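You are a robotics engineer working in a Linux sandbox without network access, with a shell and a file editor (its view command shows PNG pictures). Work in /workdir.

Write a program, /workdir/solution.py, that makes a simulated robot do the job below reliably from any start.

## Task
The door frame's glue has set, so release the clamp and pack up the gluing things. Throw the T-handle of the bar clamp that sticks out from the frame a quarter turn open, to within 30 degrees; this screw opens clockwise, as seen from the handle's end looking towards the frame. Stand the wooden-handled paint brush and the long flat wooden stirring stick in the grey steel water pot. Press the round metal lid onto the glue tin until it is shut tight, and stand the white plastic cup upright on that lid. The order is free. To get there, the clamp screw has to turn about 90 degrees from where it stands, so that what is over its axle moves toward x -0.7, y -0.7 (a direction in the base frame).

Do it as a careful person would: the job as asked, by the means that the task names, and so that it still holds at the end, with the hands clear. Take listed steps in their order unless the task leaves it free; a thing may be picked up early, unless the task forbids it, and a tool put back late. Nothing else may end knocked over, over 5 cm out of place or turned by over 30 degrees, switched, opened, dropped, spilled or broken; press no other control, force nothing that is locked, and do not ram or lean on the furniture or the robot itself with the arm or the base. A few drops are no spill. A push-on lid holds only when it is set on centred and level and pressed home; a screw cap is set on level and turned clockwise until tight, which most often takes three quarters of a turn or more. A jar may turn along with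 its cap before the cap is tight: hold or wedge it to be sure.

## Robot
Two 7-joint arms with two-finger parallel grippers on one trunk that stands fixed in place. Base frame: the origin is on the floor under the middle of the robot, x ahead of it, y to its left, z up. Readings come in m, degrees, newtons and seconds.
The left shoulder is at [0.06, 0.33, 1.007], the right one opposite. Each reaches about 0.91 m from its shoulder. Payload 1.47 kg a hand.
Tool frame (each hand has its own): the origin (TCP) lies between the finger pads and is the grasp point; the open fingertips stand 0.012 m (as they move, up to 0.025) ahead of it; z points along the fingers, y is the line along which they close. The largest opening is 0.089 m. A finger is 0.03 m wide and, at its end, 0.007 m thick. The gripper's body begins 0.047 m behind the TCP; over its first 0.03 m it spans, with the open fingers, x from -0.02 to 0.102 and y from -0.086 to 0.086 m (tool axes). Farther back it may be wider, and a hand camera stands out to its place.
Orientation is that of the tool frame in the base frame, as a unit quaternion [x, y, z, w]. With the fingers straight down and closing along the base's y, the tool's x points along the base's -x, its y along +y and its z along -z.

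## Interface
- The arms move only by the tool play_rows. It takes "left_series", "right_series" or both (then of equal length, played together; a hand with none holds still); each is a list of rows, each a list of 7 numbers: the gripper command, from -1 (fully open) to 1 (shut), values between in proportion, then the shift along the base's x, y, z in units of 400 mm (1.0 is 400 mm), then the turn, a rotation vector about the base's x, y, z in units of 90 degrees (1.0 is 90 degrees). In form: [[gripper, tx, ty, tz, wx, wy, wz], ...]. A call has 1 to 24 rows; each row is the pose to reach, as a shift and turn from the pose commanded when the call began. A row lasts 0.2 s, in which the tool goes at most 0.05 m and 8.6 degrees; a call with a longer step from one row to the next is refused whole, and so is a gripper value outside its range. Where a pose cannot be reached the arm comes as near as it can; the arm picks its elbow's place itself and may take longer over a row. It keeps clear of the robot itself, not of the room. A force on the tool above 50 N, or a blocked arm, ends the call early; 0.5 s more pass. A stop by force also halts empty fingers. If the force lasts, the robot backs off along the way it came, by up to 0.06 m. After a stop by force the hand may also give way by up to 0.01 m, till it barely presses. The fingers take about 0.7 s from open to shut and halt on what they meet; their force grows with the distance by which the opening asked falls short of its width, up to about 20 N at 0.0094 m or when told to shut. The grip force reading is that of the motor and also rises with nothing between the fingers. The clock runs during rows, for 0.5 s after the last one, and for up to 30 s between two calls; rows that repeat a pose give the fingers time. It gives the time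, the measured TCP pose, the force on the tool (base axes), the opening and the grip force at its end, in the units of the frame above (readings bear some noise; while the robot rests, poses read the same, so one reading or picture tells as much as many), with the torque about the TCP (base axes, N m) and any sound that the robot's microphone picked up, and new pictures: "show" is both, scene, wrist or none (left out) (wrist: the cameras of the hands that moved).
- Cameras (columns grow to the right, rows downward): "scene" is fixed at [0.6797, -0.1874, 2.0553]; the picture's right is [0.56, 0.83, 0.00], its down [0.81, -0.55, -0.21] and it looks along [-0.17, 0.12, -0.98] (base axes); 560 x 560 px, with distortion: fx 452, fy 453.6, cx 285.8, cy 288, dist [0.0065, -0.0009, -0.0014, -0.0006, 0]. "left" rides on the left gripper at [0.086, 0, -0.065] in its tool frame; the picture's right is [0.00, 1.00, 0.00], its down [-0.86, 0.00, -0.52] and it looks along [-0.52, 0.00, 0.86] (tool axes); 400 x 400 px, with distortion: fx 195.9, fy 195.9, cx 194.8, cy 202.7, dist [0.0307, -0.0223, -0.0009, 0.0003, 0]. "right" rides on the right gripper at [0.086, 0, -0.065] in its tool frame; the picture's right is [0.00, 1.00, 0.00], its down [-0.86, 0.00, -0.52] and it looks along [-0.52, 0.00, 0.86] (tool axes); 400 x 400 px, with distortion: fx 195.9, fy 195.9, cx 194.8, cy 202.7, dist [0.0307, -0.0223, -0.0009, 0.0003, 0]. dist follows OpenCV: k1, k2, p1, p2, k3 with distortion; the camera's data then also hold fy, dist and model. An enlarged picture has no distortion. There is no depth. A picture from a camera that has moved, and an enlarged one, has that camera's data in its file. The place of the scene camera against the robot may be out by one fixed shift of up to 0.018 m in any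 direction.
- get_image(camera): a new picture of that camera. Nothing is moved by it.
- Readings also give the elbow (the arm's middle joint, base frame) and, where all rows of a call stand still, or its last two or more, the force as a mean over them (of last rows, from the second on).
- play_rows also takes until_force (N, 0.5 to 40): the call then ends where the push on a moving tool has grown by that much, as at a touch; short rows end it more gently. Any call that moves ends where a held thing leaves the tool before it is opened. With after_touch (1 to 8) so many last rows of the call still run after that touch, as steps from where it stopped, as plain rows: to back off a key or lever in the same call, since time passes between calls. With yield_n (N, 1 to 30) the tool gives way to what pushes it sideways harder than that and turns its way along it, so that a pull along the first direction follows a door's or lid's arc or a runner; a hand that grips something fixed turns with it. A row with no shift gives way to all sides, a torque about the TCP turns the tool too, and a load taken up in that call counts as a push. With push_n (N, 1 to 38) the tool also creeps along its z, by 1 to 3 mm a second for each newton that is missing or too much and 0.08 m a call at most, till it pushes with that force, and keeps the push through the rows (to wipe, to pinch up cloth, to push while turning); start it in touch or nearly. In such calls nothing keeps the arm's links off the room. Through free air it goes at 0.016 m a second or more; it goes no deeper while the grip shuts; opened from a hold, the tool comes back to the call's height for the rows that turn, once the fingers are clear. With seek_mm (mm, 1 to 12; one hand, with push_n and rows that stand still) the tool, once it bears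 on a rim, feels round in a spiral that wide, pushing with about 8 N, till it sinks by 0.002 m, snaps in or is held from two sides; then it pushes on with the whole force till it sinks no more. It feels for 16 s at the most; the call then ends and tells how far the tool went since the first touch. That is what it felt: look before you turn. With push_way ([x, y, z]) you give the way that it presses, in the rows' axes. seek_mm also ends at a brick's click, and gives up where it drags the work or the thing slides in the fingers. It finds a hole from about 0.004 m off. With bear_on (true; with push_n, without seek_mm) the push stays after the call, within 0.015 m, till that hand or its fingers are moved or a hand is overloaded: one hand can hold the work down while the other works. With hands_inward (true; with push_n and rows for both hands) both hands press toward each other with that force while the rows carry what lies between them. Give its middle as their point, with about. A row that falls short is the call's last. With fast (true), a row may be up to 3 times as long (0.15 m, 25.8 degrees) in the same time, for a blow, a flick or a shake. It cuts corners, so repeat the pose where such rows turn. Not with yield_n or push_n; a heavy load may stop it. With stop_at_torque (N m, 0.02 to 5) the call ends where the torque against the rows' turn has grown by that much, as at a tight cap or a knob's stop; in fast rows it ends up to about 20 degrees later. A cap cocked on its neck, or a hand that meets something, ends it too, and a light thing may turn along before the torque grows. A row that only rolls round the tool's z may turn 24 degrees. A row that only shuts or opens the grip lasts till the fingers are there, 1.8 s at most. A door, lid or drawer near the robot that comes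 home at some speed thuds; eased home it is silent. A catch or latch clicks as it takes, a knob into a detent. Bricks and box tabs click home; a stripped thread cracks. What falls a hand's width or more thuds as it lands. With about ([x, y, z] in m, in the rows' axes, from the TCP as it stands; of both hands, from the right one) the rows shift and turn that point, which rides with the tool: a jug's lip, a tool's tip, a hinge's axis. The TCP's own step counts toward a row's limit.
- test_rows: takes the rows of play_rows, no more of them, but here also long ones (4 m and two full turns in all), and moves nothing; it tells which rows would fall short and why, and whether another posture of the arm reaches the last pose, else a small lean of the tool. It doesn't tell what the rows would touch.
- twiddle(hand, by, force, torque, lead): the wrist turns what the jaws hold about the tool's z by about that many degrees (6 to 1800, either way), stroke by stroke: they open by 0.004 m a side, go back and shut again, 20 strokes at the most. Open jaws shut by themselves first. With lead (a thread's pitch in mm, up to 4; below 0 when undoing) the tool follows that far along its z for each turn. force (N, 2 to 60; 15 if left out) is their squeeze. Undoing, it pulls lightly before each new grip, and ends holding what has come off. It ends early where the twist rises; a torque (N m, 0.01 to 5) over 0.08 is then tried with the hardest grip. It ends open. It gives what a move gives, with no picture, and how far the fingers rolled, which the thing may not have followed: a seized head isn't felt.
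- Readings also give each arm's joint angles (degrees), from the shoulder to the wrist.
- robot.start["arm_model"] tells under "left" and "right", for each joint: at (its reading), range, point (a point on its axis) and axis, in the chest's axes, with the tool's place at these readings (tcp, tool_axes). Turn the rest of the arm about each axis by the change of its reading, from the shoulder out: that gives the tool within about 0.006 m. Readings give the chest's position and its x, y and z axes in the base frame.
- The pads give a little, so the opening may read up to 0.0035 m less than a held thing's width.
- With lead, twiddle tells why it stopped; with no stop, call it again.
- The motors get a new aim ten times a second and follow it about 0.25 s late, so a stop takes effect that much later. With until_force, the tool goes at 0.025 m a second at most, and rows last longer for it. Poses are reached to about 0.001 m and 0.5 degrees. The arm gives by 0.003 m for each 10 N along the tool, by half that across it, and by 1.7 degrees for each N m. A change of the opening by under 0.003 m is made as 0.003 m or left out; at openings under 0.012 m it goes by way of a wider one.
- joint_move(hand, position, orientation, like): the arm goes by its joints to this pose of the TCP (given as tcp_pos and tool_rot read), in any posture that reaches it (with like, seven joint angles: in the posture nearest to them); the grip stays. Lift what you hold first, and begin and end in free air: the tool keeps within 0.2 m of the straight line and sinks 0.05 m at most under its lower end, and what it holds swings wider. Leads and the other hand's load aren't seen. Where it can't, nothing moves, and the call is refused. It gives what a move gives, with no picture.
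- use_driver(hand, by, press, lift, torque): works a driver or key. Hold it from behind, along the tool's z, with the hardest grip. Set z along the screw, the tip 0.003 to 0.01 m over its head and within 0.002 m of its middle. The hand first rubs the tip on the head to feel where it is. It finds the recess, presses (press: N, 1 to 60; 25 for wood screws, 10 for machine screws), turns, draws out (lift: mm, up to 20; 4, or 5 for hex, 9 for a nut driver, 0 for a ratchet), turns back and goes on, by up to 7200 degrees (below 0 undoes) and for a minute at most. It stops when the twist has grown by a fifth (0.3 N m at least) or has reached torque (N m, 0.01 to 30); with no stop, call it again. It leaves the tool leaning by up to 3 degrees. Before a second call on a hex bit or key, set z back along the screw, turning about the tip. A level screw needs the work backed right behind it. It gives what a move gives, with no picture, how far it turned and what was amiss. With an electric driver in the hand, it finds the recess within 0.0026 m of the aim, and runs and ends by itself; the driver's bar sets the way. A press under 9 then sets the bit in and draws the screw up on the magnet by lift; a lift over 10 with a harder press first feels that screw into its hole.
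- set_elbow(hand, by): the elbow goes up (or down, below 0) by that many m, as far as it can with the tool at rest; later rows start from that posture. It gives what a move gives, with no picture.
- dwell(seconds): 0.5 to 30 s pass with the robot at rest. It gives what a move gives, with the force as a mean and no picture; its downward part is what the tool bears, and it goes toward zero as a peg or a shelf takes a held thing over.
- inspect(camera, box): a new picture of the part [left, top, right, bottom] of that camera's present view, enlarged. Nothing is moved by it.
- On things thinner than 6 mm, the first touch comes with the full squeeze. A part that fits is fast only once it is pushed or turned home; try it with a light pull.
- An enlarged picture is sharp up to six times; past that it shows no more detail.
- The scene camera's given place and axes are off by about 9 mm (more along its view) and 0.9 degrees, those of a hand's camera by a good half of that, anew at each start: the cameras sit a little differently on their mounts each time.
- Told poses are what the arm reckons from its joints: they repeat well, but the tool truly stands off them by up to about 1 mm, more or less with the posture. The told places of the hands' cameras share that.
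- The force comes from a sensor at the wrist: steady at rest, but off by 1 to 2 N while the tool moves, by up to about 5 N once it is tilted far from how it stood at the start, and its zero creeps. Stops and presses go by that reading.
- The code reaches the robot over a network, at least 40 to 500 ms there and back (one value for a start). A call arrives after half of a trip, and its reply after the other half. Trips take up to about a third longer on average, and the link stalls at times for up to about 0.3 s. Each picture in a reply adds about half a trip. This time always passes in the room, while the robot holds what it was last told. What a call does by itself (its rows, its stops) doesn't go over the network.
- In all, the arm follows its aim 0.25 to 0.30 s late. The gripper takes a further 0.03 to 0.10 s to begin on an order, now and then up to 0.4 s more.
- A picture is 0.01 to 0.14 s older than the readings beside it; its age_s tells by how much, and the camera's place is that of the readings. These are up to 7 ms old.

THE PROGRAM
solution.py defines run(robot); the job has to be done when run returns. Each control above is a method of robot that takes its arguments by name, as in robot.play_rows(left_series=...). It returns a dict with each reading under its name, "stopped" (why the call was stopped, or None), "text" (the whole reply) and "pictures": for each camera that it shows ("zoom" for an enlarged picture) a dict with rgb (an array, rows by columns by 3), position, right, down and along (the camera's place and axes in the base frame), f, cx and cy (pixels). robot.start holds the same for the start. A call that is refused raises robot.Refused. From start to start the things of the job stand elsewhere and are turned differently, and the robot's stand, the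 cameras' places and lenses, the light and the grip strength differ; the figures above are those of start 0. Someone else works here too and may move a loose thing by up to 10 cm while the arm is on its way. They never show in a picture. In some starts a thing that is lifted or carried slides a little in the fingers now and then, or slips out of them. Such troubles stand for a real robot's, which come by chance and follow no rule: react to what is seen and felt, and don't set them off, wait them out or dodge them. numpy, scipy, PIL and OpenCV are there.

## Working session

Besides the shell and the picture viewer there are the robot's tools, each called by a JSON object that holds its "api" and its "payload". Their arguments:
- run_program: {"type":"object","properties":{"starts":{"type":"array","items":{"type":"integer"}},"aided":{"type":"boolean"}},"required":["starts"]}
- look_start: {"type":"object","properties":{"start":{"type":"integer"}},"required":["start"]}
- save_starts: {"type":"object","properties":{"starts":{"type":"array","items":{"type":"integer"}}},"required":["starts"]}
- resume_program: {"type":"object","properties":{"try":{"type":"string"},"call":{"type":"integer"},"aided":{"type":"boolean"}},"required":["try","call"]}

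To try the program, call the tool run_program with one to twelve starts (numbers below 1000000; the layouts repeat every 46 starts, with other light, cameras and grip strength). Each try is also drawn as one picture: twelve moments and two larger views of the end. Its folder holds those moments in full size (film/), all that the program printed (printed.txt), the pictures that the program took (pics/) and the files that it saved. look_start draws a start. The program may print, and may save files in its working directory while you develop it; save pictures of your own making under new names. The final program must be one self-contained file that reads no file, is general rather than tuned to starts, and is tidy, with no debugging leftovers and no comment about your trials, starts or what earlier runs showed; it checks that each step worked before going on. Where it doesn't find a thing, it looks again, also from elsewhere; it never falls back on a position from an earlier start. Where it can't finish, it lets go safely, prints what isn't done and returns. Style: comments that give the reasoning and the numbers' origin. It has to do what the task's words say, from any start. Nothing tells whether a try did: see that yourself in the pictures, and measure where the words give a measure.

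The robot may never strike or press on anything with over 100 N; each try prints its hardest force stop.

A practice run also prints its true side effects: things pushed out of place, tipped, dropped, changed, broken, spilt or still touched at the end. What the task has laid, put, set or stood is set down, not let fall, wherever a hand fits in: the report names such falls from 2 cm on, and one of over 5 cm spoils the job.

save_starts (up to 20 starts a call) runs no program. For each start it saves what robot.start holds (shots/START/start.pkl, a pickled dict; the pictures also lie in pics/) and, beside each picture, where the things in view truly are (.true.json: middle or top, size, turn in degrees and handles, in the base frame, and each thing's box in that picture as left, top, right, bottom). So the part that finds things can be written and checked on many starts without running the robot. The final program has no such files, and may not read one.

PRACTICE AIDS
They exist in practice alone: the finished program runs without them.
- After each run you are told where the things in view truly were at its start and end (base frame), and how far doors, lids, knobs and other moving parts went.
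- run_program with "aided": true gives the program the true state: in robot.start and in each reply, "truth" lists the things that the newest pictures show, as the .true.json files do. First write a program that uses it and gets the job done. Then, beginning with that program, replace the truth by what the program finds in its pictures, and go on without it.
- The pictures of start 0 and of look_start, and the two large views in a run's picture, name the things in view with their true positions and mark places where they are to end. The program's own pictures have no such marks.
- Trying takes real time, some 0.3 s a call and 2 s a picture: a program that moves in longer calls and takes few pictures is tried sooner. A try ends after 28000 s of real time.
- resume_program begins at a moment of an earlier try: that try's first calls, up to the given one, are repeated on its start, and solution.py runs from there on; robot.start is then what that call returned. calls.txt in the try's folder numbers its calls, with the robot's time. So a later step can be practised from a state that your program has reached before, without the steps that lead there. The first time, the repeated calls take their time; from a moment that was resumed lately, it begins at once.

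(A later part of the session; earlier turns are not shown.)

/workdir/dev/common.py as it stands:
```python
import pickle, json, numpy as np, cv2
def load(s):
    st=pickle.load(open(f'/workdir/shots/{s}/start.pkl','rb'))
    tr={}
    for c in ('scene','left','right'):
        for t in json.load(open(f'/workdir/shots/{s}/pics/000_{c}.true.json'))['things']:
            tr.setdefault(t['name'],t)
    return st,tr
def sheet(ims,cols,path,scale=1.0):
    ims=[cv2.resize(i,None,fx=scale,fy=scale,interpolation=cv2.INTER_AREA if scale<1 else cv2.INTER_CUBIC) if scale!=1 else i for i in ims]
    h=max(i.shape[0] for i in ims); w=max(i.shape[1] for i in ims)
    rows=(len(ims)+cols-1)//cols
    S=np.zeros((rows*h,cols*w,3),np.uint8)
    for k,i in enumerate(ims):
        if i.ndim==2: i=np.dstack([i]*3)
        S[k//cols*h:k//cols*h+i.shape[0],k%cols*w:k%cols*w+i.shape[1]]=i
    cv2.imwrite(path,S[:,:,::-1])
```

View /workdir/viz/scenes0.png

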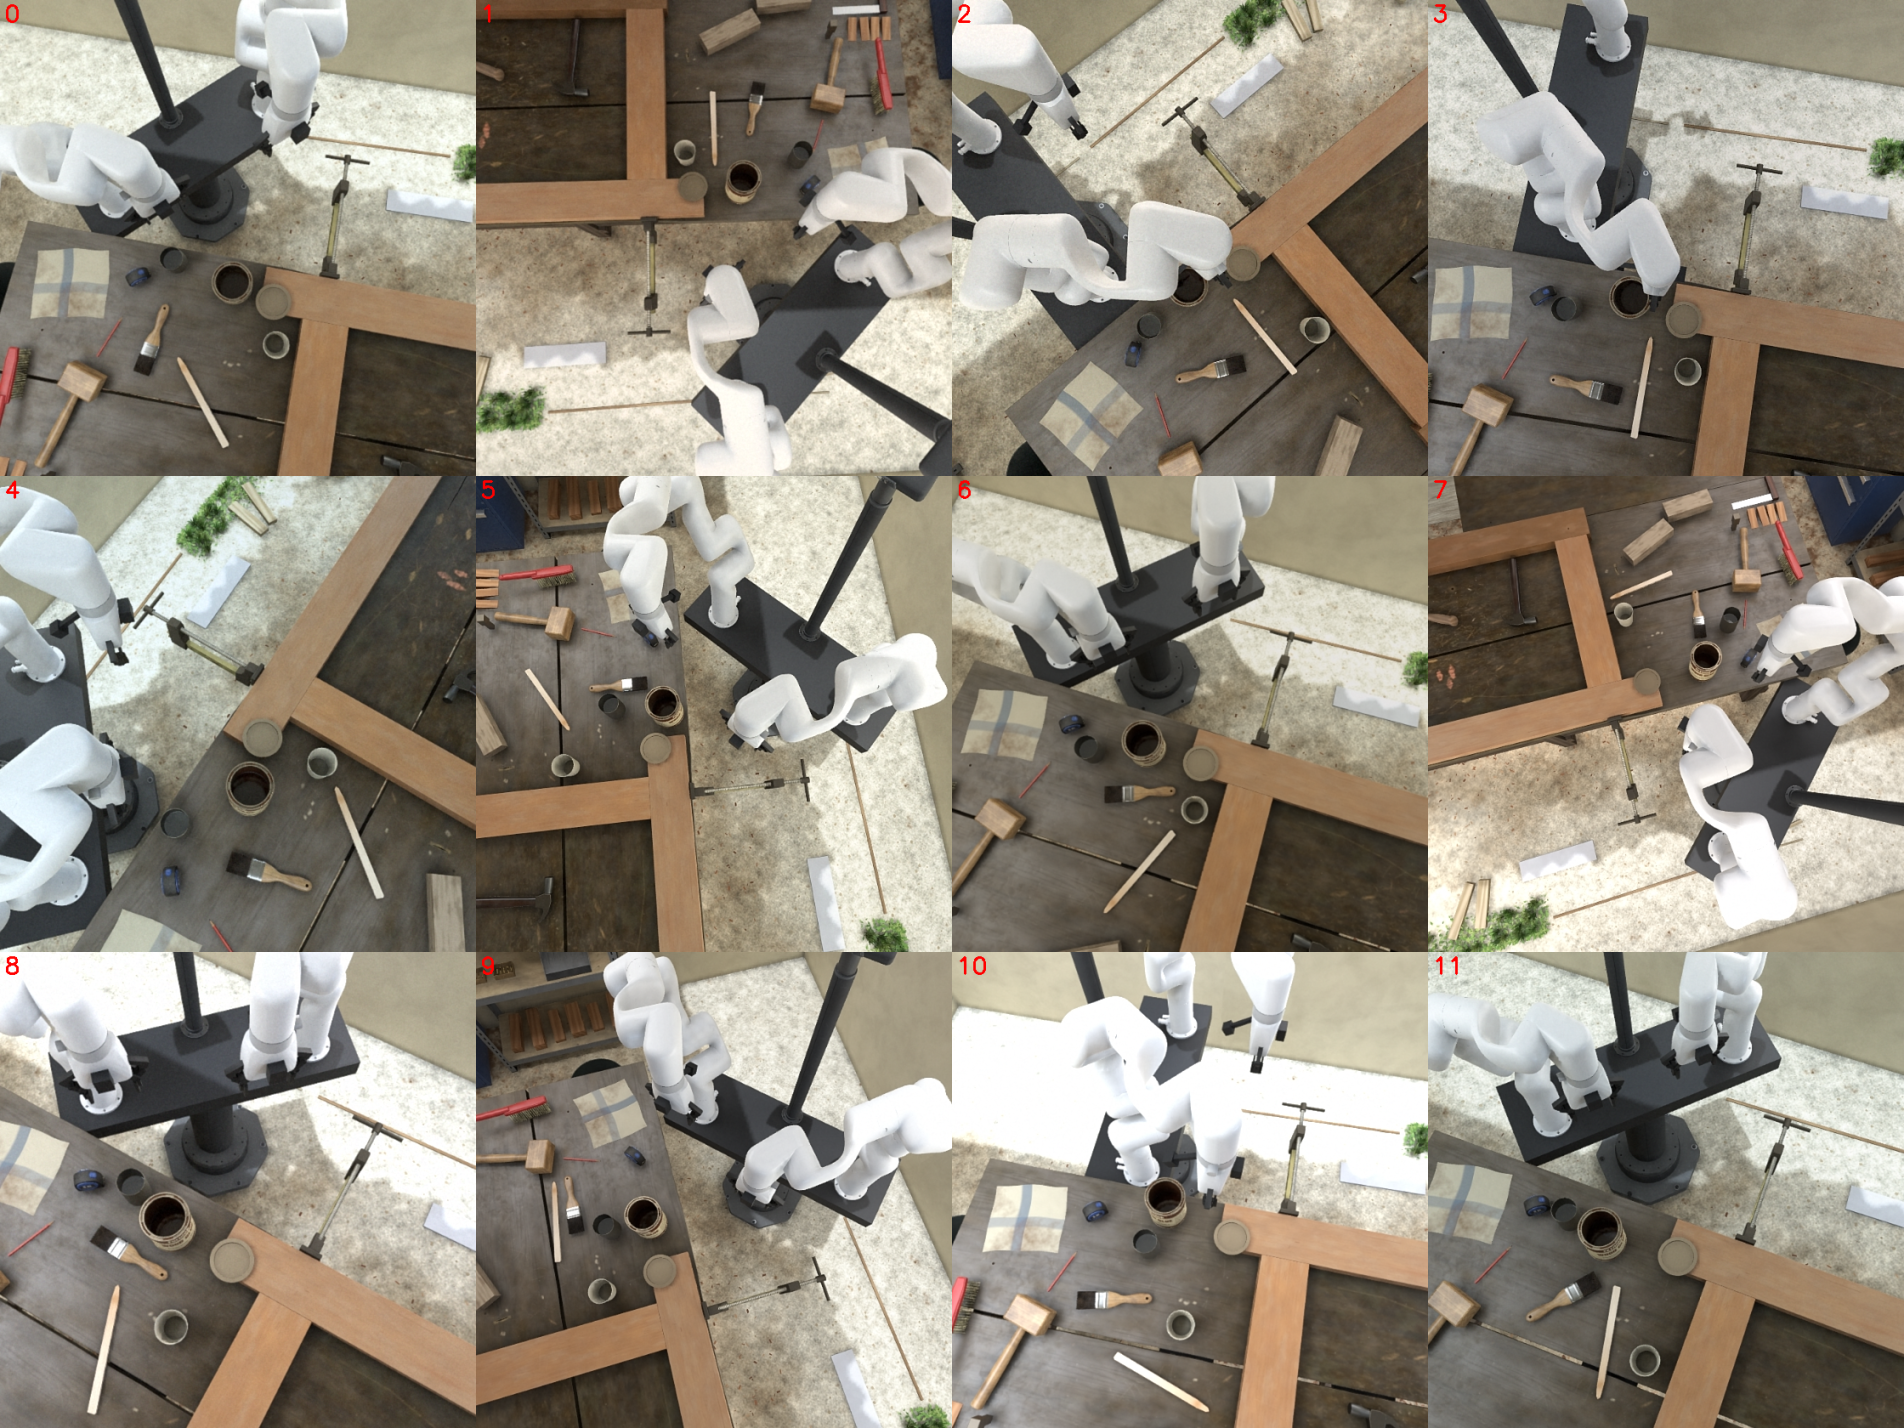

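View /workdir/viz/scenes12.png

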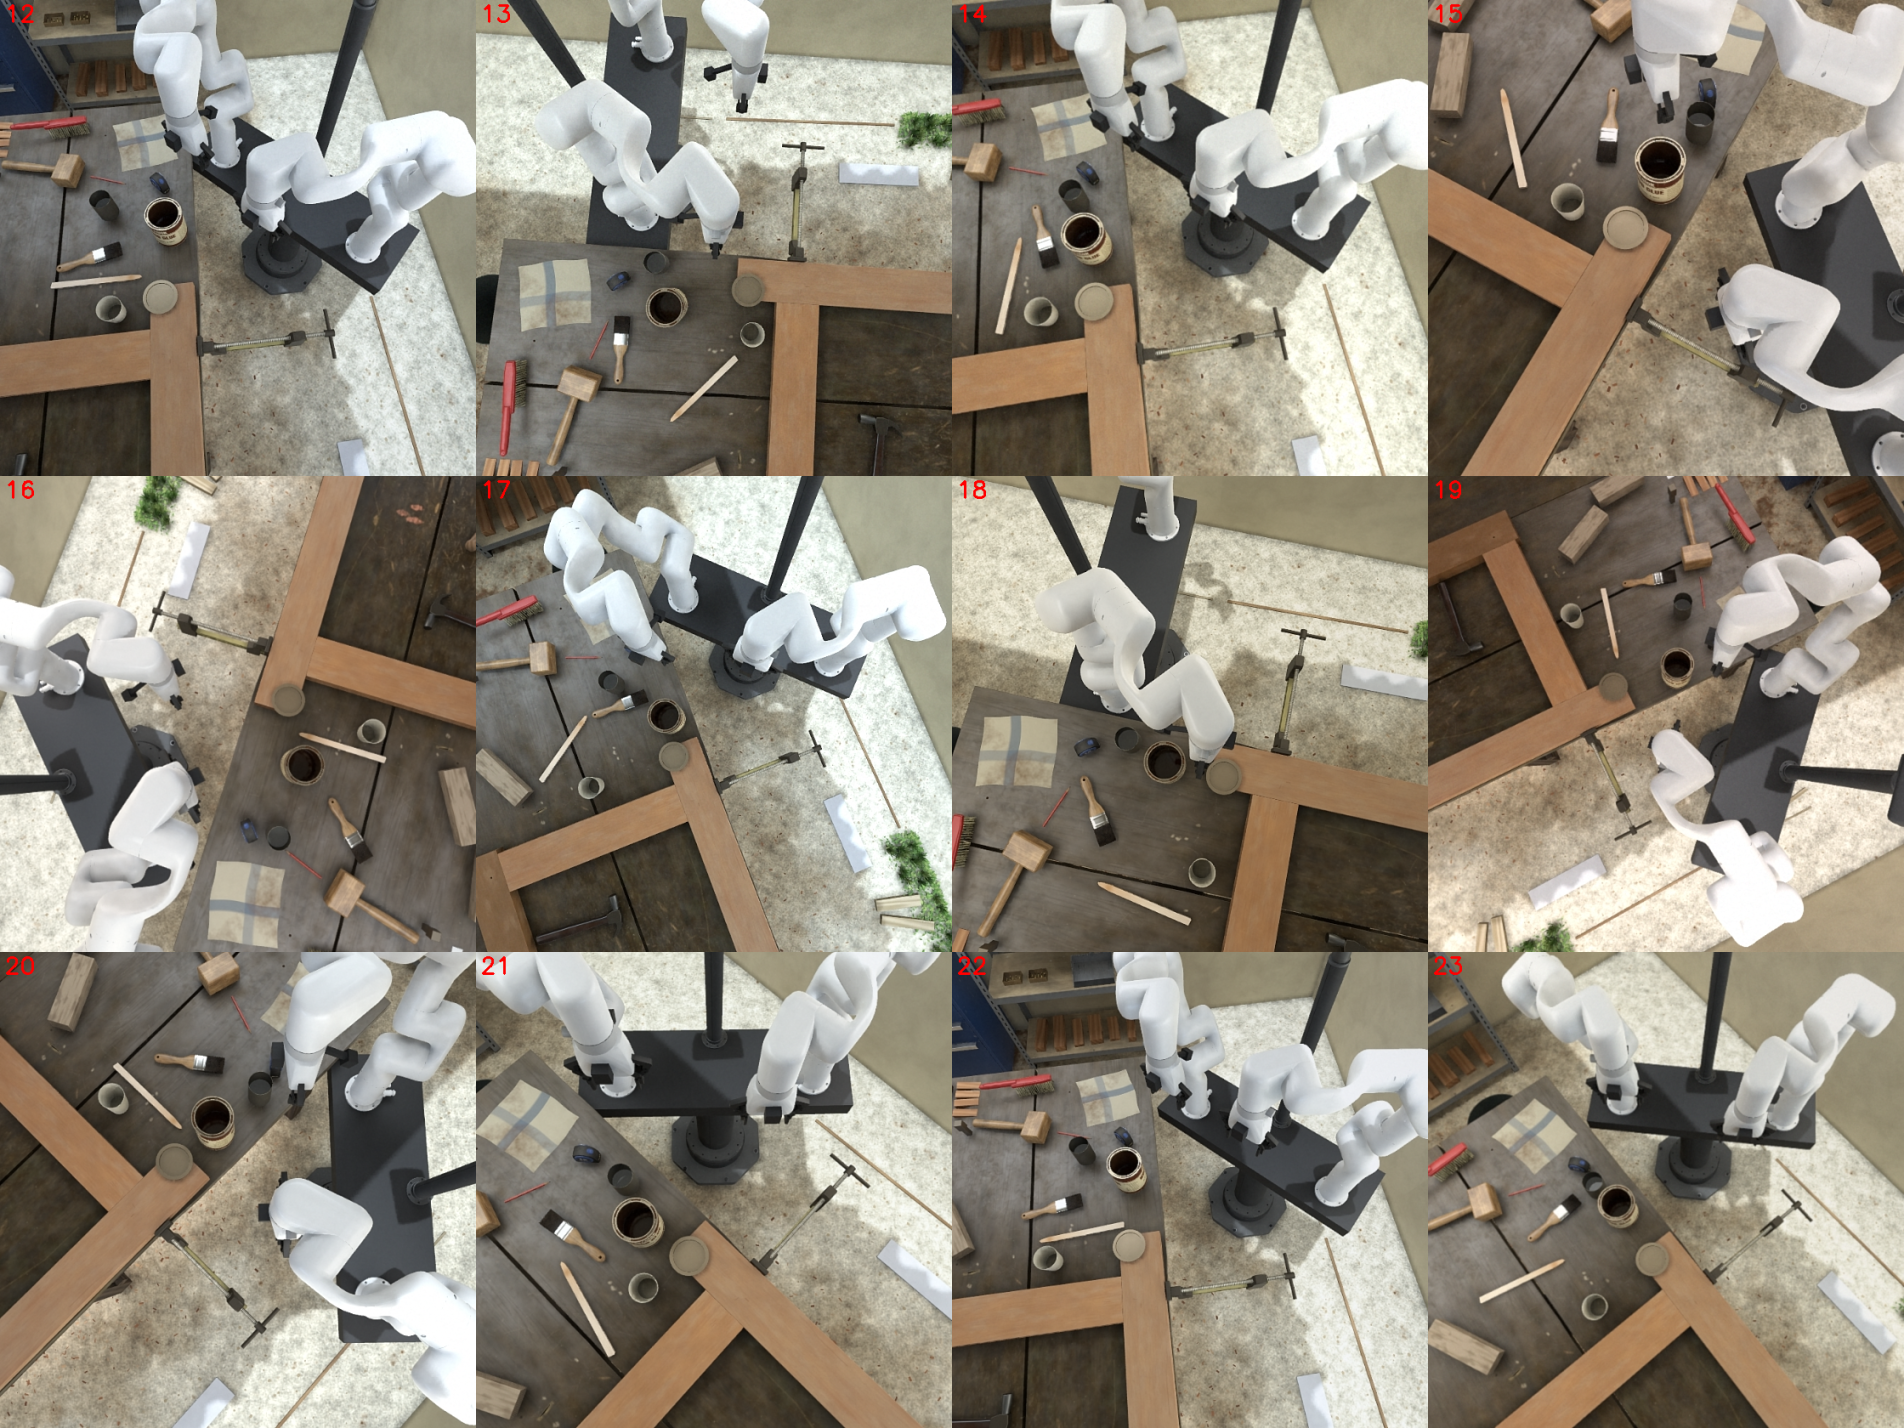

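```bash
cd /workdir/dev; python3 -c "
from common import *
for s in list(range(0,46,3))+[46,47]:
    st,tr=load(s); c=st['pictures']['scene']
    print(s,np.round(c['position'],2),np.round(c['along'],2),c['f'],np.round(st['left_tcp_pos'],2),np.round(st['left_tool_rot'],2),np.round(st['right_tcp_pos'],2),np.round(st['right_tool_rot'],2),st['pictures']['left']['f'])
st,tr=load(2)
for s in range(60):
    st,tr=load(s)
    if 'clamp jaw' in tr: print(s,tr['clamp jaw']);break
for n in ['cotton rag','red pencil','tape measure']:
  for s in range(60):
    st,tr=load(s)
    if n in tr: print(s,tr[n]);break
"
```

```text
0 [ 0.68 -0.19  2.06] [-0.17  0.12 -0.98] 452.0 [0.37 0.12 1.21] [ 0.  1.  0. -0.] [ 0.34 -0.2   1.18] [0. 1. 0. 0.] 195.9
3 [ 0.39 -0.54  2.1 ] [-0.02  0.14 -0.99] 471.1 [0.45 0.43 1.09] [0. 1. 0. 0.] [ 0.37 -0.48  1.14] [0. 1. 0. 0.] 195.9
6 [ 0.84 -0.18  2.03] [-0.24  0.13 -0.96] 448.9 [0.38 0.1  1.2 ] [0. 1. 0. 0.] [ 0.34 -0.19  1.12] [0. 1. 0. 0.] 195.9
9 [0.69 0.12 2.06] [-0.23 -0.13 -0.96] 418.0 [0.39 0.04 1.09] [0. 1. 0. 0.] [ 0.3  -0.25  1.17] [-0.  1. -0. -0.] 195.9
12 [0.72 0.29 1.94] [-0.31 -0.25 -0.92] 411.3 [0.38 0.08 1.12] [0. 1. 0. 0.] [ 0.35 -0.18  1.16] [0. 1. 0. 0.] 195.9
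15 [0.55 0.06 2.06] [-0.09 -0.28 -0.96] 615.5 [ 0.39 -0.05  1.09] [0. 1. 0. 0.] [ 0.4  -0.49  1.18] [0. 1. 0. 0.] 195.9
18 [ 0.37 -0.6   2.11] [-0.04  0.19 -0.98] 473.1 [0.34 0.4  1.16] [-0.  1.  0.  0.] [ 0.38 -0.48  1.2 ] [0. 1. 0. 0.] 195.9
21 [ 0.77 -0.01  1.98] [-0.24  0.01 -0.97] 471.1 [0.38 0.11 1.12] [ 0.  1.  0. -0.] [ 0.33 -0.22  1.2 ] [ 0.  1.  0. -0.] 195.9
24 [0.53 0.26 1.99] [-0.13 -0.22 -0.97] 460.6 [0.39 0.06 1.2 ] [0. 1. 0. 0.] [ 0.33 -0.21  1.14] [ 0.  1.  0. -0.] 195.9
27 [ 0.69 -0.34  2.01] [-0.17  0.22 -0.96] 415.0 [0.39 0.04 1.09] [0. 1. 0. 0.] [ 0.34 -0.19  1.21] [ 0.  1.  0. -0.] 195.9
30 [ 0.54 -0.08  2.08] [-0.07  0.04 -1.  ] 465.6 [0.39 0.05 1.09] [0. 1. 0. 0.] [ 0.33 -0.21  1.15] [ 0.  1. -0.  0.] 195.9
33 [0.35 0.01 2.02] [ 0.11  0.04 -0.99] 414.8 [0.37 0.12 1.16] [ 0.  1.  0. -0.] [ 0.33 -0.21  1.13] [0. 1. 0. 0.] 195.9
36 [ 0.6  -0.12  2.04] [-0.12  0.08 -0.99] 448.0 [0.39 0.06 1.14] [0. 1. 0. 0.] [ 0.35 -0.18  1.14] [ 0.  1. -0.  0.] 195.9
39 [ 0.67 -0.18  2.02] [-0.2   0.11 -0.97] 471.3 [0.32 0.03 1.14] [ 0.  1. -0.  0.] [ 0.39 -0.3   1.2 ] [0. 1. 0. 0.] 195.9
42 [ 0.57 -0.07  2.01] [-0.09  0.05 -0.99] 473.1 [0.38 0.09 1.22] [0. 1. 0. 0.] [ 0.37 -0.28  1.11] [0. 1. 0. 0.] 195.9
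45 [ 0.55 -0.38  2.05] [-0.05  0.24 -0.97] 442.3 [0.38 0.1  1.21] [-0.  1.  0.  0.] [ 0.37 -0.28  1.11] [0. 1. 0. 0.] 195.9
46 [ 0.83 -0.22  1.99] [-0.28  0.14 -0.95] 479.4 [0.38 0.07 1.12] [0. 1. 0. 0.] [ 0.33 -0.2   1.17] [0. 1. 0. 0.] 195.9
47 [ 0.92 -0.14  1.99] [-0.32  0.05 -0.95] 477.0 [0.38 0.1  1.18] [0. 1. 0. 0.] [ 0.33 -0.21  1.15] [0. 1. 0. 0.] 195.9
3 {'name': 'clamp jaw', 'centre': [0.626, -0.433, 0.784], 'moves': 'slides', 'axis': [0.0, -1.0, 0.0], 'now': -0.0, 'shut_open': [-0.06, 0.022], 'box': [356, 316, 381, 347]}
53 {'name': 'cotton rag', 'centre': [0.24, -0.591, 0.801], 'corners': [[0.218, -0.434, 0.801], [0.084, -0.63, 0.801], [0.266, -0.757, 0.801], [0.4, -0.56, 0.801]], 'top_z': 0.803, 'own_corners': [[0.266, -0.757, 0.801], [0.4, -0.56, 0.801], [0.218, -0.434, 0.801], [0.084, -0.63, 0.801]], 'lies_open': 1.0, 'box': [16, 263, 112, 349]}
45 {'name': 'red pencil', 'centre': [0.463, -0.58, 0.803], 'size': [0.125, 0.008, 0.007], 'yaw': 115.0, 'tilt': 0, 'foot_top_z': [0.8, 0.807], 'box': [233, 428, 244, 485]}
0 {'name': 'tape measure', 'centre': [0.354, -0.396, 0.833], 'size': [0.072, 0.032, 0.067], 'yaw': 85.0, 'tilt': 1, 'foot_top_z': [0.8, 0.867], 'box': [148, 314, 178, 338]}
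```

```bash
cd /workdir
cat > dev/base.py <<'E'
import numpy as np, cv2, pickle
from scipy.spatial.transform import Rotation as Rot
def unit(v):
    v=np.asarray(v,float); return v/np.linalg.norm(v)
def frame(z,y):
    z=unit(z); y=np.asarray(y,float); y=unit(y-z*(y@z)); return np.column_stack([np.cross(y,z),y,z])
class Arm:
    def __init__(s,robot,side):
        s.r=robot; s.side=side; s.grip=-1; s.read(robot.start); s.cp=s.p.copy(); s.cR=s.R.copy()
    def read(s,rep):
        s.rep=rep; s.p=np.array(rep[s.side+'_tcp_pos']); s.R=Rot.from_quat(rep[s.side+'_tool_rot']).as_matrix()
        s.w=rep[s.side+'_gripper_width']; s.F=np.array(rep[s.side+'_ft_force']); s.T=np.array(rep[s.side+'_wrist_torque']); s.q=np.array(rep[s.side+'_joint angles'])
    def play(s,poses,**kw):
        for k in range(0,len(poses),24):
            ch=poses[k:k+24]
            rows=[[float(g),*((p-s.cp)/0.4).tolist(),*(Rot.from_matrix(R@s.cR.T).as_rotvec()/(np.pi/2)).tolist()] for p,R,g in ch]
            rep=s.r.play_rows(**{s.side+'_series':rows},**kw); s.read(rep)
            s.cp,s.cR,s.grip=ch[-1]
            if rep['stopped'] or kw.get('push_n') or kw.get('yield_n'):
                s.cp=s.p.copy(); s.cR=s.R.copy()
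            if rep['stopped']: print('STOP',rep['stopped']); break
        return rep
    def go(s,p=None,R=None,g=None,step=0.04,ang=7,hold=1,**kw):
        p=s.cp if p is None else np.array(p,float); R=s.cR if R is None else R; g=s.grip if g is None else g
        rv=Rot.from_matrix(R@s.cR.T).as_rotvec()
        n=max(1,int(np.ceil(max(np.linalg.norm(p-s.cp)/step,np.degrees(np.linalg.norm(rv))/ang))))
        poses=[(s.cp+(p-s.cp)*k/n,Rot.from_rotvec(rv*k/n).as_matrix()@s.cR,g) for k in range(1,n+1)]
        return s.play(poses+[poses[-1]]*hold,**kw)
    def say(s,tag=''):
        print(tag,'t',s.rep['time'],'p',np.round(s.p,4),'err',np.round((s.p-s.cp)*1000,1),'rot',round(np.degrees(np.linalg.norm(Rot.from_matrix(s.R@s.cR.T).as_rotvec())),2),'w',s.w,'gf',s.rep[s.side+'_grip_force'],'F',s.F,'T',s.T,'q',s.q)
def save(name,pic):
    cv2.imwrite(name+'.png',pic['rgb'][:,:,::-1]); pickle.dump(pic,open(name+'.pkl','wb'))
E
cat > dev/ex1.py <<'E'
def run(robot):
    T={t['name']:t for t in robot.start['truth']}
    print(robot.start['truth'])
    for n in ['tin lid','glue tin','glue cup','brush water pot','paint brush','stirring stick','clamp screw']:
        b=T[n]['box'] if n in T else None
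        import json
    sc={'tin lid':[275,310,369,404],'glue tin':[226,286,320,380],'glue cup':[278,360,372,454],'pot':[140,270,234,364],'brush':[125,350,225,450],'stick':[180,410,310,540],'clamp':[360,165,460,265]}
    for n,b in sc.items():
        rep=robot.inspect(camera='scene',box=b); p=rep['pictures']['zoom']; save('z_'+n.replace(' ','_'),p)
        print(n,{k:(v if k!='rgb' else v.shape) for k,v in p.items()}); 
    print(rep['text']); print([k for k in rep])
    R=Arm(robot,'right'); L=Arm(robot,'left')
    def look(A,name,target,dist,R_,box=None):
        along=R_@np.array([-0.52,0,0.86]); cam=np.array(target)-along*dist
        p=cam-R_@np.array([0.086,0,-0.065])
        A.go(p,R_); A.say(name)
        rep=robot.get_image(camera=A.side); save('h_'+name,rep['pictures'][A.side])
        rep=robot.inspect(camera=A.side,box=box or [120,128,270,278]); save('hz_'+name,rep['pictures']['zoom'])
        print({k:(v if k!='rgb' else v.shape) for k,v in rep['pictures']['zoom'].items()})
    D=frame([0,0,-1],[0,1,0])
    look(R,'lid',T['tin lid']['centre'],0.25,D)
    print(R.rep['text'])
    R.go(R.cp+[0,0,0.1])
    look(R,'tin',np.array(T['glue tin']['centre'])+[0,0,0.06],0.25,D)
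    look(R,'cup',T['glue cup']['centre'],0.27,D)
    R.go(R.cp+[0,0,0.06])
    look(R,'brush',T['paint brush']['centre'],0.3,D,[100,108,290,298])
    look(R,'stick',T['stirring stick']['centre'],0.3,D,[70,78,320,328])
    look(R,'pot',T['brush water pot']['centre'],0.25,frame([-0.4,0,-1],[0,1,0]))
    look(L,'clamp',[0.42,0.39,0.824],0.25,frame([0,0,-1],[0,1,0]))
E
cat dev/base.py dev/ex1.py > solution.py
```

```text
(no output)
```

{"api": "run_program", "payload": {"starts": [0], "aided": true}}

```text
start 0: the program crashed; ended at 0 s after 0 calls; force stops 0; side effects: none; picture: runs/004_start0/film.png
truly, at the start (base frame, m): clamp screw middle [0.495, 0.322, 0.824], turned to -0.0 degrees (shut -5400.0, open 1980.0); paint brush middle [0.546, -0.461, 0.808], turned -53.0 degrees; brush water pot middle [0.38, -0.27, 0.847], turned -37.0 degrees; glue tin middle [0.551, -0.158, 0.869], turned 52.0 degrees; stirring stick middle [0.785, -0.437, 0.804], turned 176.0 degrees; glue cup middle [0.773, -0.154, 0.838], turned 52.0 degrees; tin lid middle [0.665, -0.085, 0.847], turned 45.0 degrees; tape measure middle [0.354, -0.396, 0.833], turned 85.0 degrees
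truly, at the end (base frame, m): clamp screw middle [0.495, 0.322, 0.824], turned to -0.0 degrees (shut -5400.0, open 1980.0); paint brush middle [0.546, -0.461, 0.808], turned -53.0 degrees; brush water pot middle [0.38, -0.27, 0.847], turned -37.0 degrees; glue tin middle [0.551, -0.158, 0.869], turned 52.0 degrees; stirring stick middle [0.785, -0.437, 0.804], turned 176.0 degrees; glue cup middle [0.773, -0.154, 0.838], turned 52.0 degrees; tin lid middle [0.665, -0.085, 0.847], turned 45.0 degrees; tape measure middle [0.354, -0.396, 0.833], turned 85.0 degrees
truly, parts that move: clamp screw turns from -5400 (shut) to 1980 (open) degrees: -0 at the start, -0 to -0 on the way, -0 at the end
[{'name': 'clamp screw', 'centre': [0.495, 0.322, 0.824], 'handles': [[0.452, 0.432, 0.824]], 'moves': 'turns', 'axis': [0.71, -0.71, 0.0], 'pivot': [0.444, 0.373, 0.824], 'now': -0.0, 'shut_open': [-5400.0, 1980.0]}, {'name': 'paint brush', 'centre': [0.546, -0.461, 0.808], 'size': [0.22, 0.051, 0.017], 'yaw': -53.0, 'tilt': 0, 'foot_top_z': [0.8, 0.817], 'handles': [[0.507, -0.41, 0.808]]}, {'name': 'brush water pot', 'centre': [0.38, -0.27, 0.847], 'size': [0.072, 0.072, 0.095], 'yaw': -37.0, 'tilt': 0, 'foot_top_z': [0.8, 0.895]}, {'name': 'glue tin', 'centre': [0.551, -0.158, 0.869], 'size': [0.116, 0.116, 0.138], 'yaw': 52.0, 'tilt': 0, 'foot_top_z': [0.8, 0.938]}, {'name': 'stirring stick', 'centre': [0.785, -0.437, 0.804], 'size': [0.302, 0.021, 0.008], 'yaw': 176.0, 'tilt': 0, 'foot_top_z': [0.8, 0.808]}, {'name': 'glue cup', 'centre': [0.773, -0.154, 0.838], 'size': [0.078, 0.076, 0.075], 'yaw': 52.0, 'tilt': 0, 'foot_top_z': [0.8, 0.875]}, {'name': 'tin lid', 'centre': [0.665, -0.085, 0.847], 'size': [0.11, 0.11, 0.007], 'yaw': 45.0, 'tilt': 0, 'foot_top_z': [0.843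, 0.85]}, {'name': 'tape measure', 'centre': [0.354, -0.396, 0.833], 'size': [0.072, 0.032, 0.067], 'yaw': 85.0, 'tilt': 1, 'foot_top_z': [0.8, 0.867]}]
Traceback (most recent call last):
  File "solution.py", line 37, in run
    b=T[n]['box'] if n in T else None
      ~~~~^^^^^^^
KeyError: 'box'
```

```bash
cd /workdir; python3 - <<'E'
s=open('dev/ex1.py').read()
a=s.index("    print(robot.start['truth'])"); b=s.index("    sc={")
open('dev/ex1.py','w').write(s[:a]+s[b:])
E
cat dev/base.py dev/ex1.py > solution.py
```

```text
(no output)
```

{"api": "run_program", "payload": {"starts": [0], "aided": true}}

```text
start 0: the program ran to its end; ended at 29 s after 30 calls; force stops 0; side effects: none; picture: runs/005_start0/film.png
truly, at the start (base frame, m): clamp screw middle [0.495, 0.322, 0.824], turned to -0.0 degrees (shut -5400.0, open 1980.0); paint brush middle [0.546, -0.461, 0.808], turned -53.0 degrees; brush water pot middle [0.38, -0.27, 0.847], turned -37.0 degrees; glue tin middle [0.551, -0.158, 0.869], turned 52.0 degrees; stirring stick middle [0.785, -0.437, 0.804], turned 176.0 degrees; glue cup middle [0.773, -0.154, 0.838], turned 52.0 degrees; tin lid middle [0.665, -0.085, 0.847], turned 45.0 degrees; tape measure middle [0.354, -0.396, 0.833], turned 85.0 degrees
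truly, at the end (base frame, m): clamp screw middle [0.495, 0.322, 0.824], turned to -0.0 degrees (shut -5400.0, open 1980.0); paint brush middle [0.546, -0.461, 0.808], turned -53.0 degrees; brush water pot middle [0.38, -0.27, 0.847], turned -37.0 degrees; glue tin middle [0.551, -0.158, 0.869], turned 52.0 degrees; stirring stick middle [0.785, -0.437, 0.804], turned 176.0 degrees; glue cup middle [0.773, -0.154, 0.838], turned 52.0 degrees; tin lid middle [0.665, -0.085, 0.847], turned 45.0 degrees; tape measure middle [0.354, -0.396, 0.833], turned 85.0 degrees; red pencil middle [0.463, -0.58, 0.803], turned 115.0 degrees; cotton rag middle [0.24, -0.591, 0.801], its own corners [[0.266, -0.757, 0.801], [0.4, -0.56, 0.801], [0.218, -0.434, 0.801], [0.084, -0.63, 0.801]], 100% lying open; clamp jaw middle [0.678, 0.137, 0.784], slid to -0.0 (shut -0.06, open 0.022)
truly, parts that move: clamp screw turns from -5400 (shut) to 1980 (open) degrees: -0 at the start, -0 to -0 on the way, -0 at the end; clamp jaw slides from -60 (shut) to 22 (open) mm: -0 at the start, -0 to -0 on the way, -0 at the end
0e+01  1.000e-01  8.140e+01
 -1.589e+02]
{'position': array([ 0.4206, -0.1589,  1.1416]), 'right': array([ 2.6e-03,  1.0e+00, -1.0e-04]), 'down': array([ 0.8573, -0.0022,  0.5149]), 'along': array([ 0.5149, -0.0013, -0.8573]), 'f': 524.3, 'cx': 199.4, 'cy': 198.9, 'age_s': 0.032, 'rgb': (400, 400, 3)}
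cup t 12.5 p [ 0.7121 -0.1524  1.0076] err [-6.5  1.6  2.4] rot 0.11 w 0.0889 gf 0.0 F [ 0.1  0.  -0.1] T [ 0.01  0.01 -0.01] q [  21.6   59.6  -33.7   21.6   29.2  101.8 -170.4]
{'position': array([ 0.6256, -0.1539,  1.071 ]), 'right': array([ 2.5e-03,  1.0e+00, -2.0e-04]), 'down': array([ 0.8566, -0.0021,  0.5161]), 'along': array([ 0.516 , -0.0014, -0.8566]), 'f': 524.3, 'cx': 199.4, 'cy': 198.9, 'age_s': 0.034, 'rgb': (400, 400, 3)}
brush t 18.4 p [ 0.469  -0.4626  0.9449] err [ -7.   -1.6 -56.1] rot 0.28 w 0.0889 gf 0.0 F [ 0.1  0.1 -0.1] T [0.   0.02 0.  ] q [-111.2   36.2  104.6  125.2  -37.4   69.8 -168.5]
{'position': array([ 0.3827, -0.4635,  1.0082]), 'right': array([0.0022, 1.    , 0.0026]), 'down': array([ 0.8561, -0.0033,  0.5168]), 'along': array([ 0.5168,  0.0011, -0.8561]), 'f': 414.7, 'cx': 199.5, 'cy': 199.1, 'age_s': 0.021, 'rgb': (400, 400, 3)}
stick t 21.3 p [ 0.7085 -0.4381  0.9415] err [ -6.5  -1.1 -55.5] rot 0.16 w 0.0889 gf 0.2 F [0.3 0.1 0. ] T [-0.01  0.05  0.  ] q [ -40.3   54.8   61.6   61.2  -46.    86.3 -169.7]
{'position': array([ 0.622 , -0.4392,  1.0046]), 'right': array([0.0023, 1.    , 0.0016]), 'down': array([ 0.856 , -0.0027,  0.5171]), 'along': array([ 5.171e-01,  1.000e-04, -8.560e-01]), 'f': 316.1, 'cx': 199.7, 'cy': 199.0, 'age_s': 0.03, 'rgb': (400, 400, 3)}
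pot t 24.8 p [ 0.3879 -0.2712  0.9468] err [ -7.   -1.2 -55.8] rot 0.41 w 0.0889 gf 0.1 F [ 0.1 -0.2  0.1] T [ 0.04  0.02 -0.01] q [ -88.2   33.8  107.3  125.5  -22.1   87.3 -146.8]
{'position': array([ 0.3317, -0.2727,  1.0374]), 'right': array([6.0e-04, 1.0e+00, 2.6e-03]), 'down': array([ 0.9863, -0.001 ,  0.1648]), 'along': array([ 0.1648,  0.0024, -0.9863]), 'f': 524.3, 'cx': 199.4, 'cy': 198.9, 'age_s': 0.043, 'rgb': (400, 400, 3)}
clamp t 28.2 p [0.376  0.3898 0.9739] err [ 0.  -0.2 -0.1] rot 0.2 w 0.0889 gf 0.0 F [0.  0.1 0. ] T [-0.02  0.    0.  ] q [  36.4  -39.3  -39.2  142.   -24.8   72.1 -167.9]
{'position': array([0.2889, 0.3915, 1.0389]), 'right': array([ 2.7e-03,  1.0e+00, -6.0e-04]), 'down': array([ 0.8581, -0.002 ,  0.5136]), 'along': array([ 0.5136, -0.0019, -0.8581]), 'f': 524.3, 'cx': 199.4, 'cy': 198.9, 'age_s': 0.031, 'rgb': (400, 400, 3)}
```

```bash
cd /workdir/runs/005_start0; ls . pics | head -70 | tr '\n' ' '; head -c 3500 printed.txt | tail -c 2300; cat calls.txt | cut -c1-260 | sed -n 8,22p; cd /workdir/dev; python3 -c "
from common import *
import glob
d='../runs/005_start0/'
ims=[cv2.imread(f)[:,:,::-1] for f in sorted(glob.glob(d+'z_*.png'))]
print([i.shape for i in ims])
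sheet(ims,4,'../viz/a.png',0.85)
ims=[cv2.imread(f)[:,:,::-1] for f in sorted(glob.glob(d+'h_*.png'))]
ims2=[cv2.imread(f)[:,:,::-1] for f in sorted(glob.glob(d+'hz_*.png'))]
sheet(ims[:4]+ims2[:4]+ims[4:]+[ims[0]*0]+ims2[4:],4,'../viz/b.png')
"
```

```text
.: calls.txt film film.png h_brush.pkl h_brush.png h_clamp.pkl h_clamp.png h_cup.pkl h_cup.png h_lid.pkl h_lid.png h_pot.pkl h_pot.png h_stick.pkl h_stick.png h_tin.pkl h_tin.png hz_brush.pkl hz_brush.png hz_clamp.pkl hz_clamp.png hz_cup.pkl hz_cup.png hz_lid.pkl hz_lid.png hz_pot.pkl hz_pot.png hz_stick.pkl hz_stick.png hz_tin.pkl hz_tin.png pics printed.txt solution.py z_brush.pkl z_brush.png z_clamp.pkl z_clamp.png z_glue_cup.pkl z_glue_cup.png z_glue_tin.pkl z_glue_tin.png z_pot.pkl z_pot.png z_stick.pkl z_stick.png z_tin_lid.pkl z_tin_lid.png  pics: 000_left.json 000_left.png 000_right.json 000_right.png 000_scene.json 000_scene.png 001_zoom.json 001_zoom.png 002_zoom.json 002_zoom.png 003_zoom.json 003_zoom.png 004_zoom.json 004_zoom.png 005_zoom.json 005_zoom.png 006_zoom.json 006_zoom.png 007_zoom.json long': array([-0.1714,  0.1164, -0.9783]), 'f': 2536.3, 'cx': 901.0, 'cy': -346.7, 'age_s': 0.075, 'rgb': (560, 560, 3)}
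stick {'position': array([ 0.6797, -0.1874,  2.0553]), 'right': array([0.5619, 0.8272, 0.    ]), 'down': array([ 0.8092, -0.5497, -0.2072]), 'along': array([-0.1714,  0.1164, -0.9783]), 'f': 1946.6, 'cx': 455.2, 'cy': -522.8, 'age_s': 0.063, 'rgb': (560, 560, 3)}
clamp {'position': array([ 0.6797, -0.1874,  2.0553]), 'right': array([0.5619, 0.8272, 0.    ]), 'down': array([ 0.8092, -0.5497, -0.2072]), 'along': array([-0.1714,  0.1164, -0.9783]), 'f': 2530.1, 'cx': -415.0, 'cy': 686.4, 'age_s': 0.098, 'rgb': (560, 560, 3)}
5.60 times; it has an f, cx and cy of its own
['stopped', 'text', '5.60 times; it has an f, cx and cy of its own', 'truth', 'pictures']
lid t 5.1 p [ 0.6212 -0.0846  0.9964] err [ 0.2  0.4 -0.6] rot 0.16 w 0.0889 gf 0.0 F [0.4 0.3 0.6] T [-0.04  0.04 -0.01] q [  53.    34.8  -44.1   73.2   23.7   81.  -169.3]
{'position': array([ 0.5345, -0.0853,  1.0598]), 'right': array([ 3.1e-03,  1.0e+00, -2.0e-04]), 'down': array([ 0.8571, -0.0026,  0.5153]), 'along': array([ 0.5153, -0.0017, -0.8571]), 'f': 524.3, 'cx': 199.4, 'cy': 198.9, 'age_s': 0.018, 'rgb': (400, 400, 3)}
time: 5.1
left_tcp_pos: [0.3707, 0.1245, 1.2088]
left_tool_rot: [0.001, 1.0, 0.0, -0.001]
left_ft_force: [-0.1, 0.1, 0.1]
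left_wrist_torque: [-0.01, 0.0, 0.01]
left_gripper_width: 0.0889
left_grip_force: 0.0
left_joint angles: [51.7, -14.5, -14.2, 91.1, -3.6, 103.0, -143.0]
left_elbow: [0.055, 0.357, 1.3031]
right_tcp_pos: [0.6212, -0.0846, 0.9964]
right_tool_rot: [0.001, 1.0, 0.0, 0.001]
right_ft_force: [0.4, 0.3, 0.6]
right_wrist_torque: [-0.04, 0.04, -0.01]
right_gripper_width: 0.0889
right_grip_force: 0.0
right_joint angles: [53.0, 34.8, -44.1, 73.2, 23.7, 81.0, -169.3]
right_elbow: [0.2079, -0.1939, 1.2259]
right joints allow a turn about the tool's z of: [360.0, -10.0]
chest position: [-0.0001, 0.0002, 1.0072]
chest axes: [[1.0, 0.0, 0.0], [0.0, 1.0, 0.0], [0.0, 0.0, 1.0]]
tin t 9.1 p [ 0.5072 -0.1579  1.0785] err [ 0.2  0.1 -0.5] rot 0.11 w 0.0889 gf 0.0 F [0.2 0.1 0.1] T [-0.01  0.03  0.01] q [ 6.910e+01  1.000e-01 -4.810e+01  9.850e+01  1.000e-01  8.140e+01
 -1.589e+02]
{'position': array([ 0.4206, -0.1589,  1.1416]), 'right': array([ 2.6e-03,  1.0e+00,8 5.1 s play_rows
9 5.3 s get_image
10 5.6 s inspect
11 7.2 s play_rows
12 9.1 s play_rows
13 9.3 s get_image
14 9.6 s inspect
15 12.5 s play_rows
16 12.7 s get_image
17 13.0 s inspect
18 14.2 s play_rows
19 18.4 s play_rows
20 18.6 s get_image
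21 18.9 s inspect
22 21.3 s play_rows
[(560, 560, 3), (560, 560, 3), (560, 560, 3), (560, 560, 3), (560, 560, 3), (560, 560, 3), (560, 560, 3)]
```

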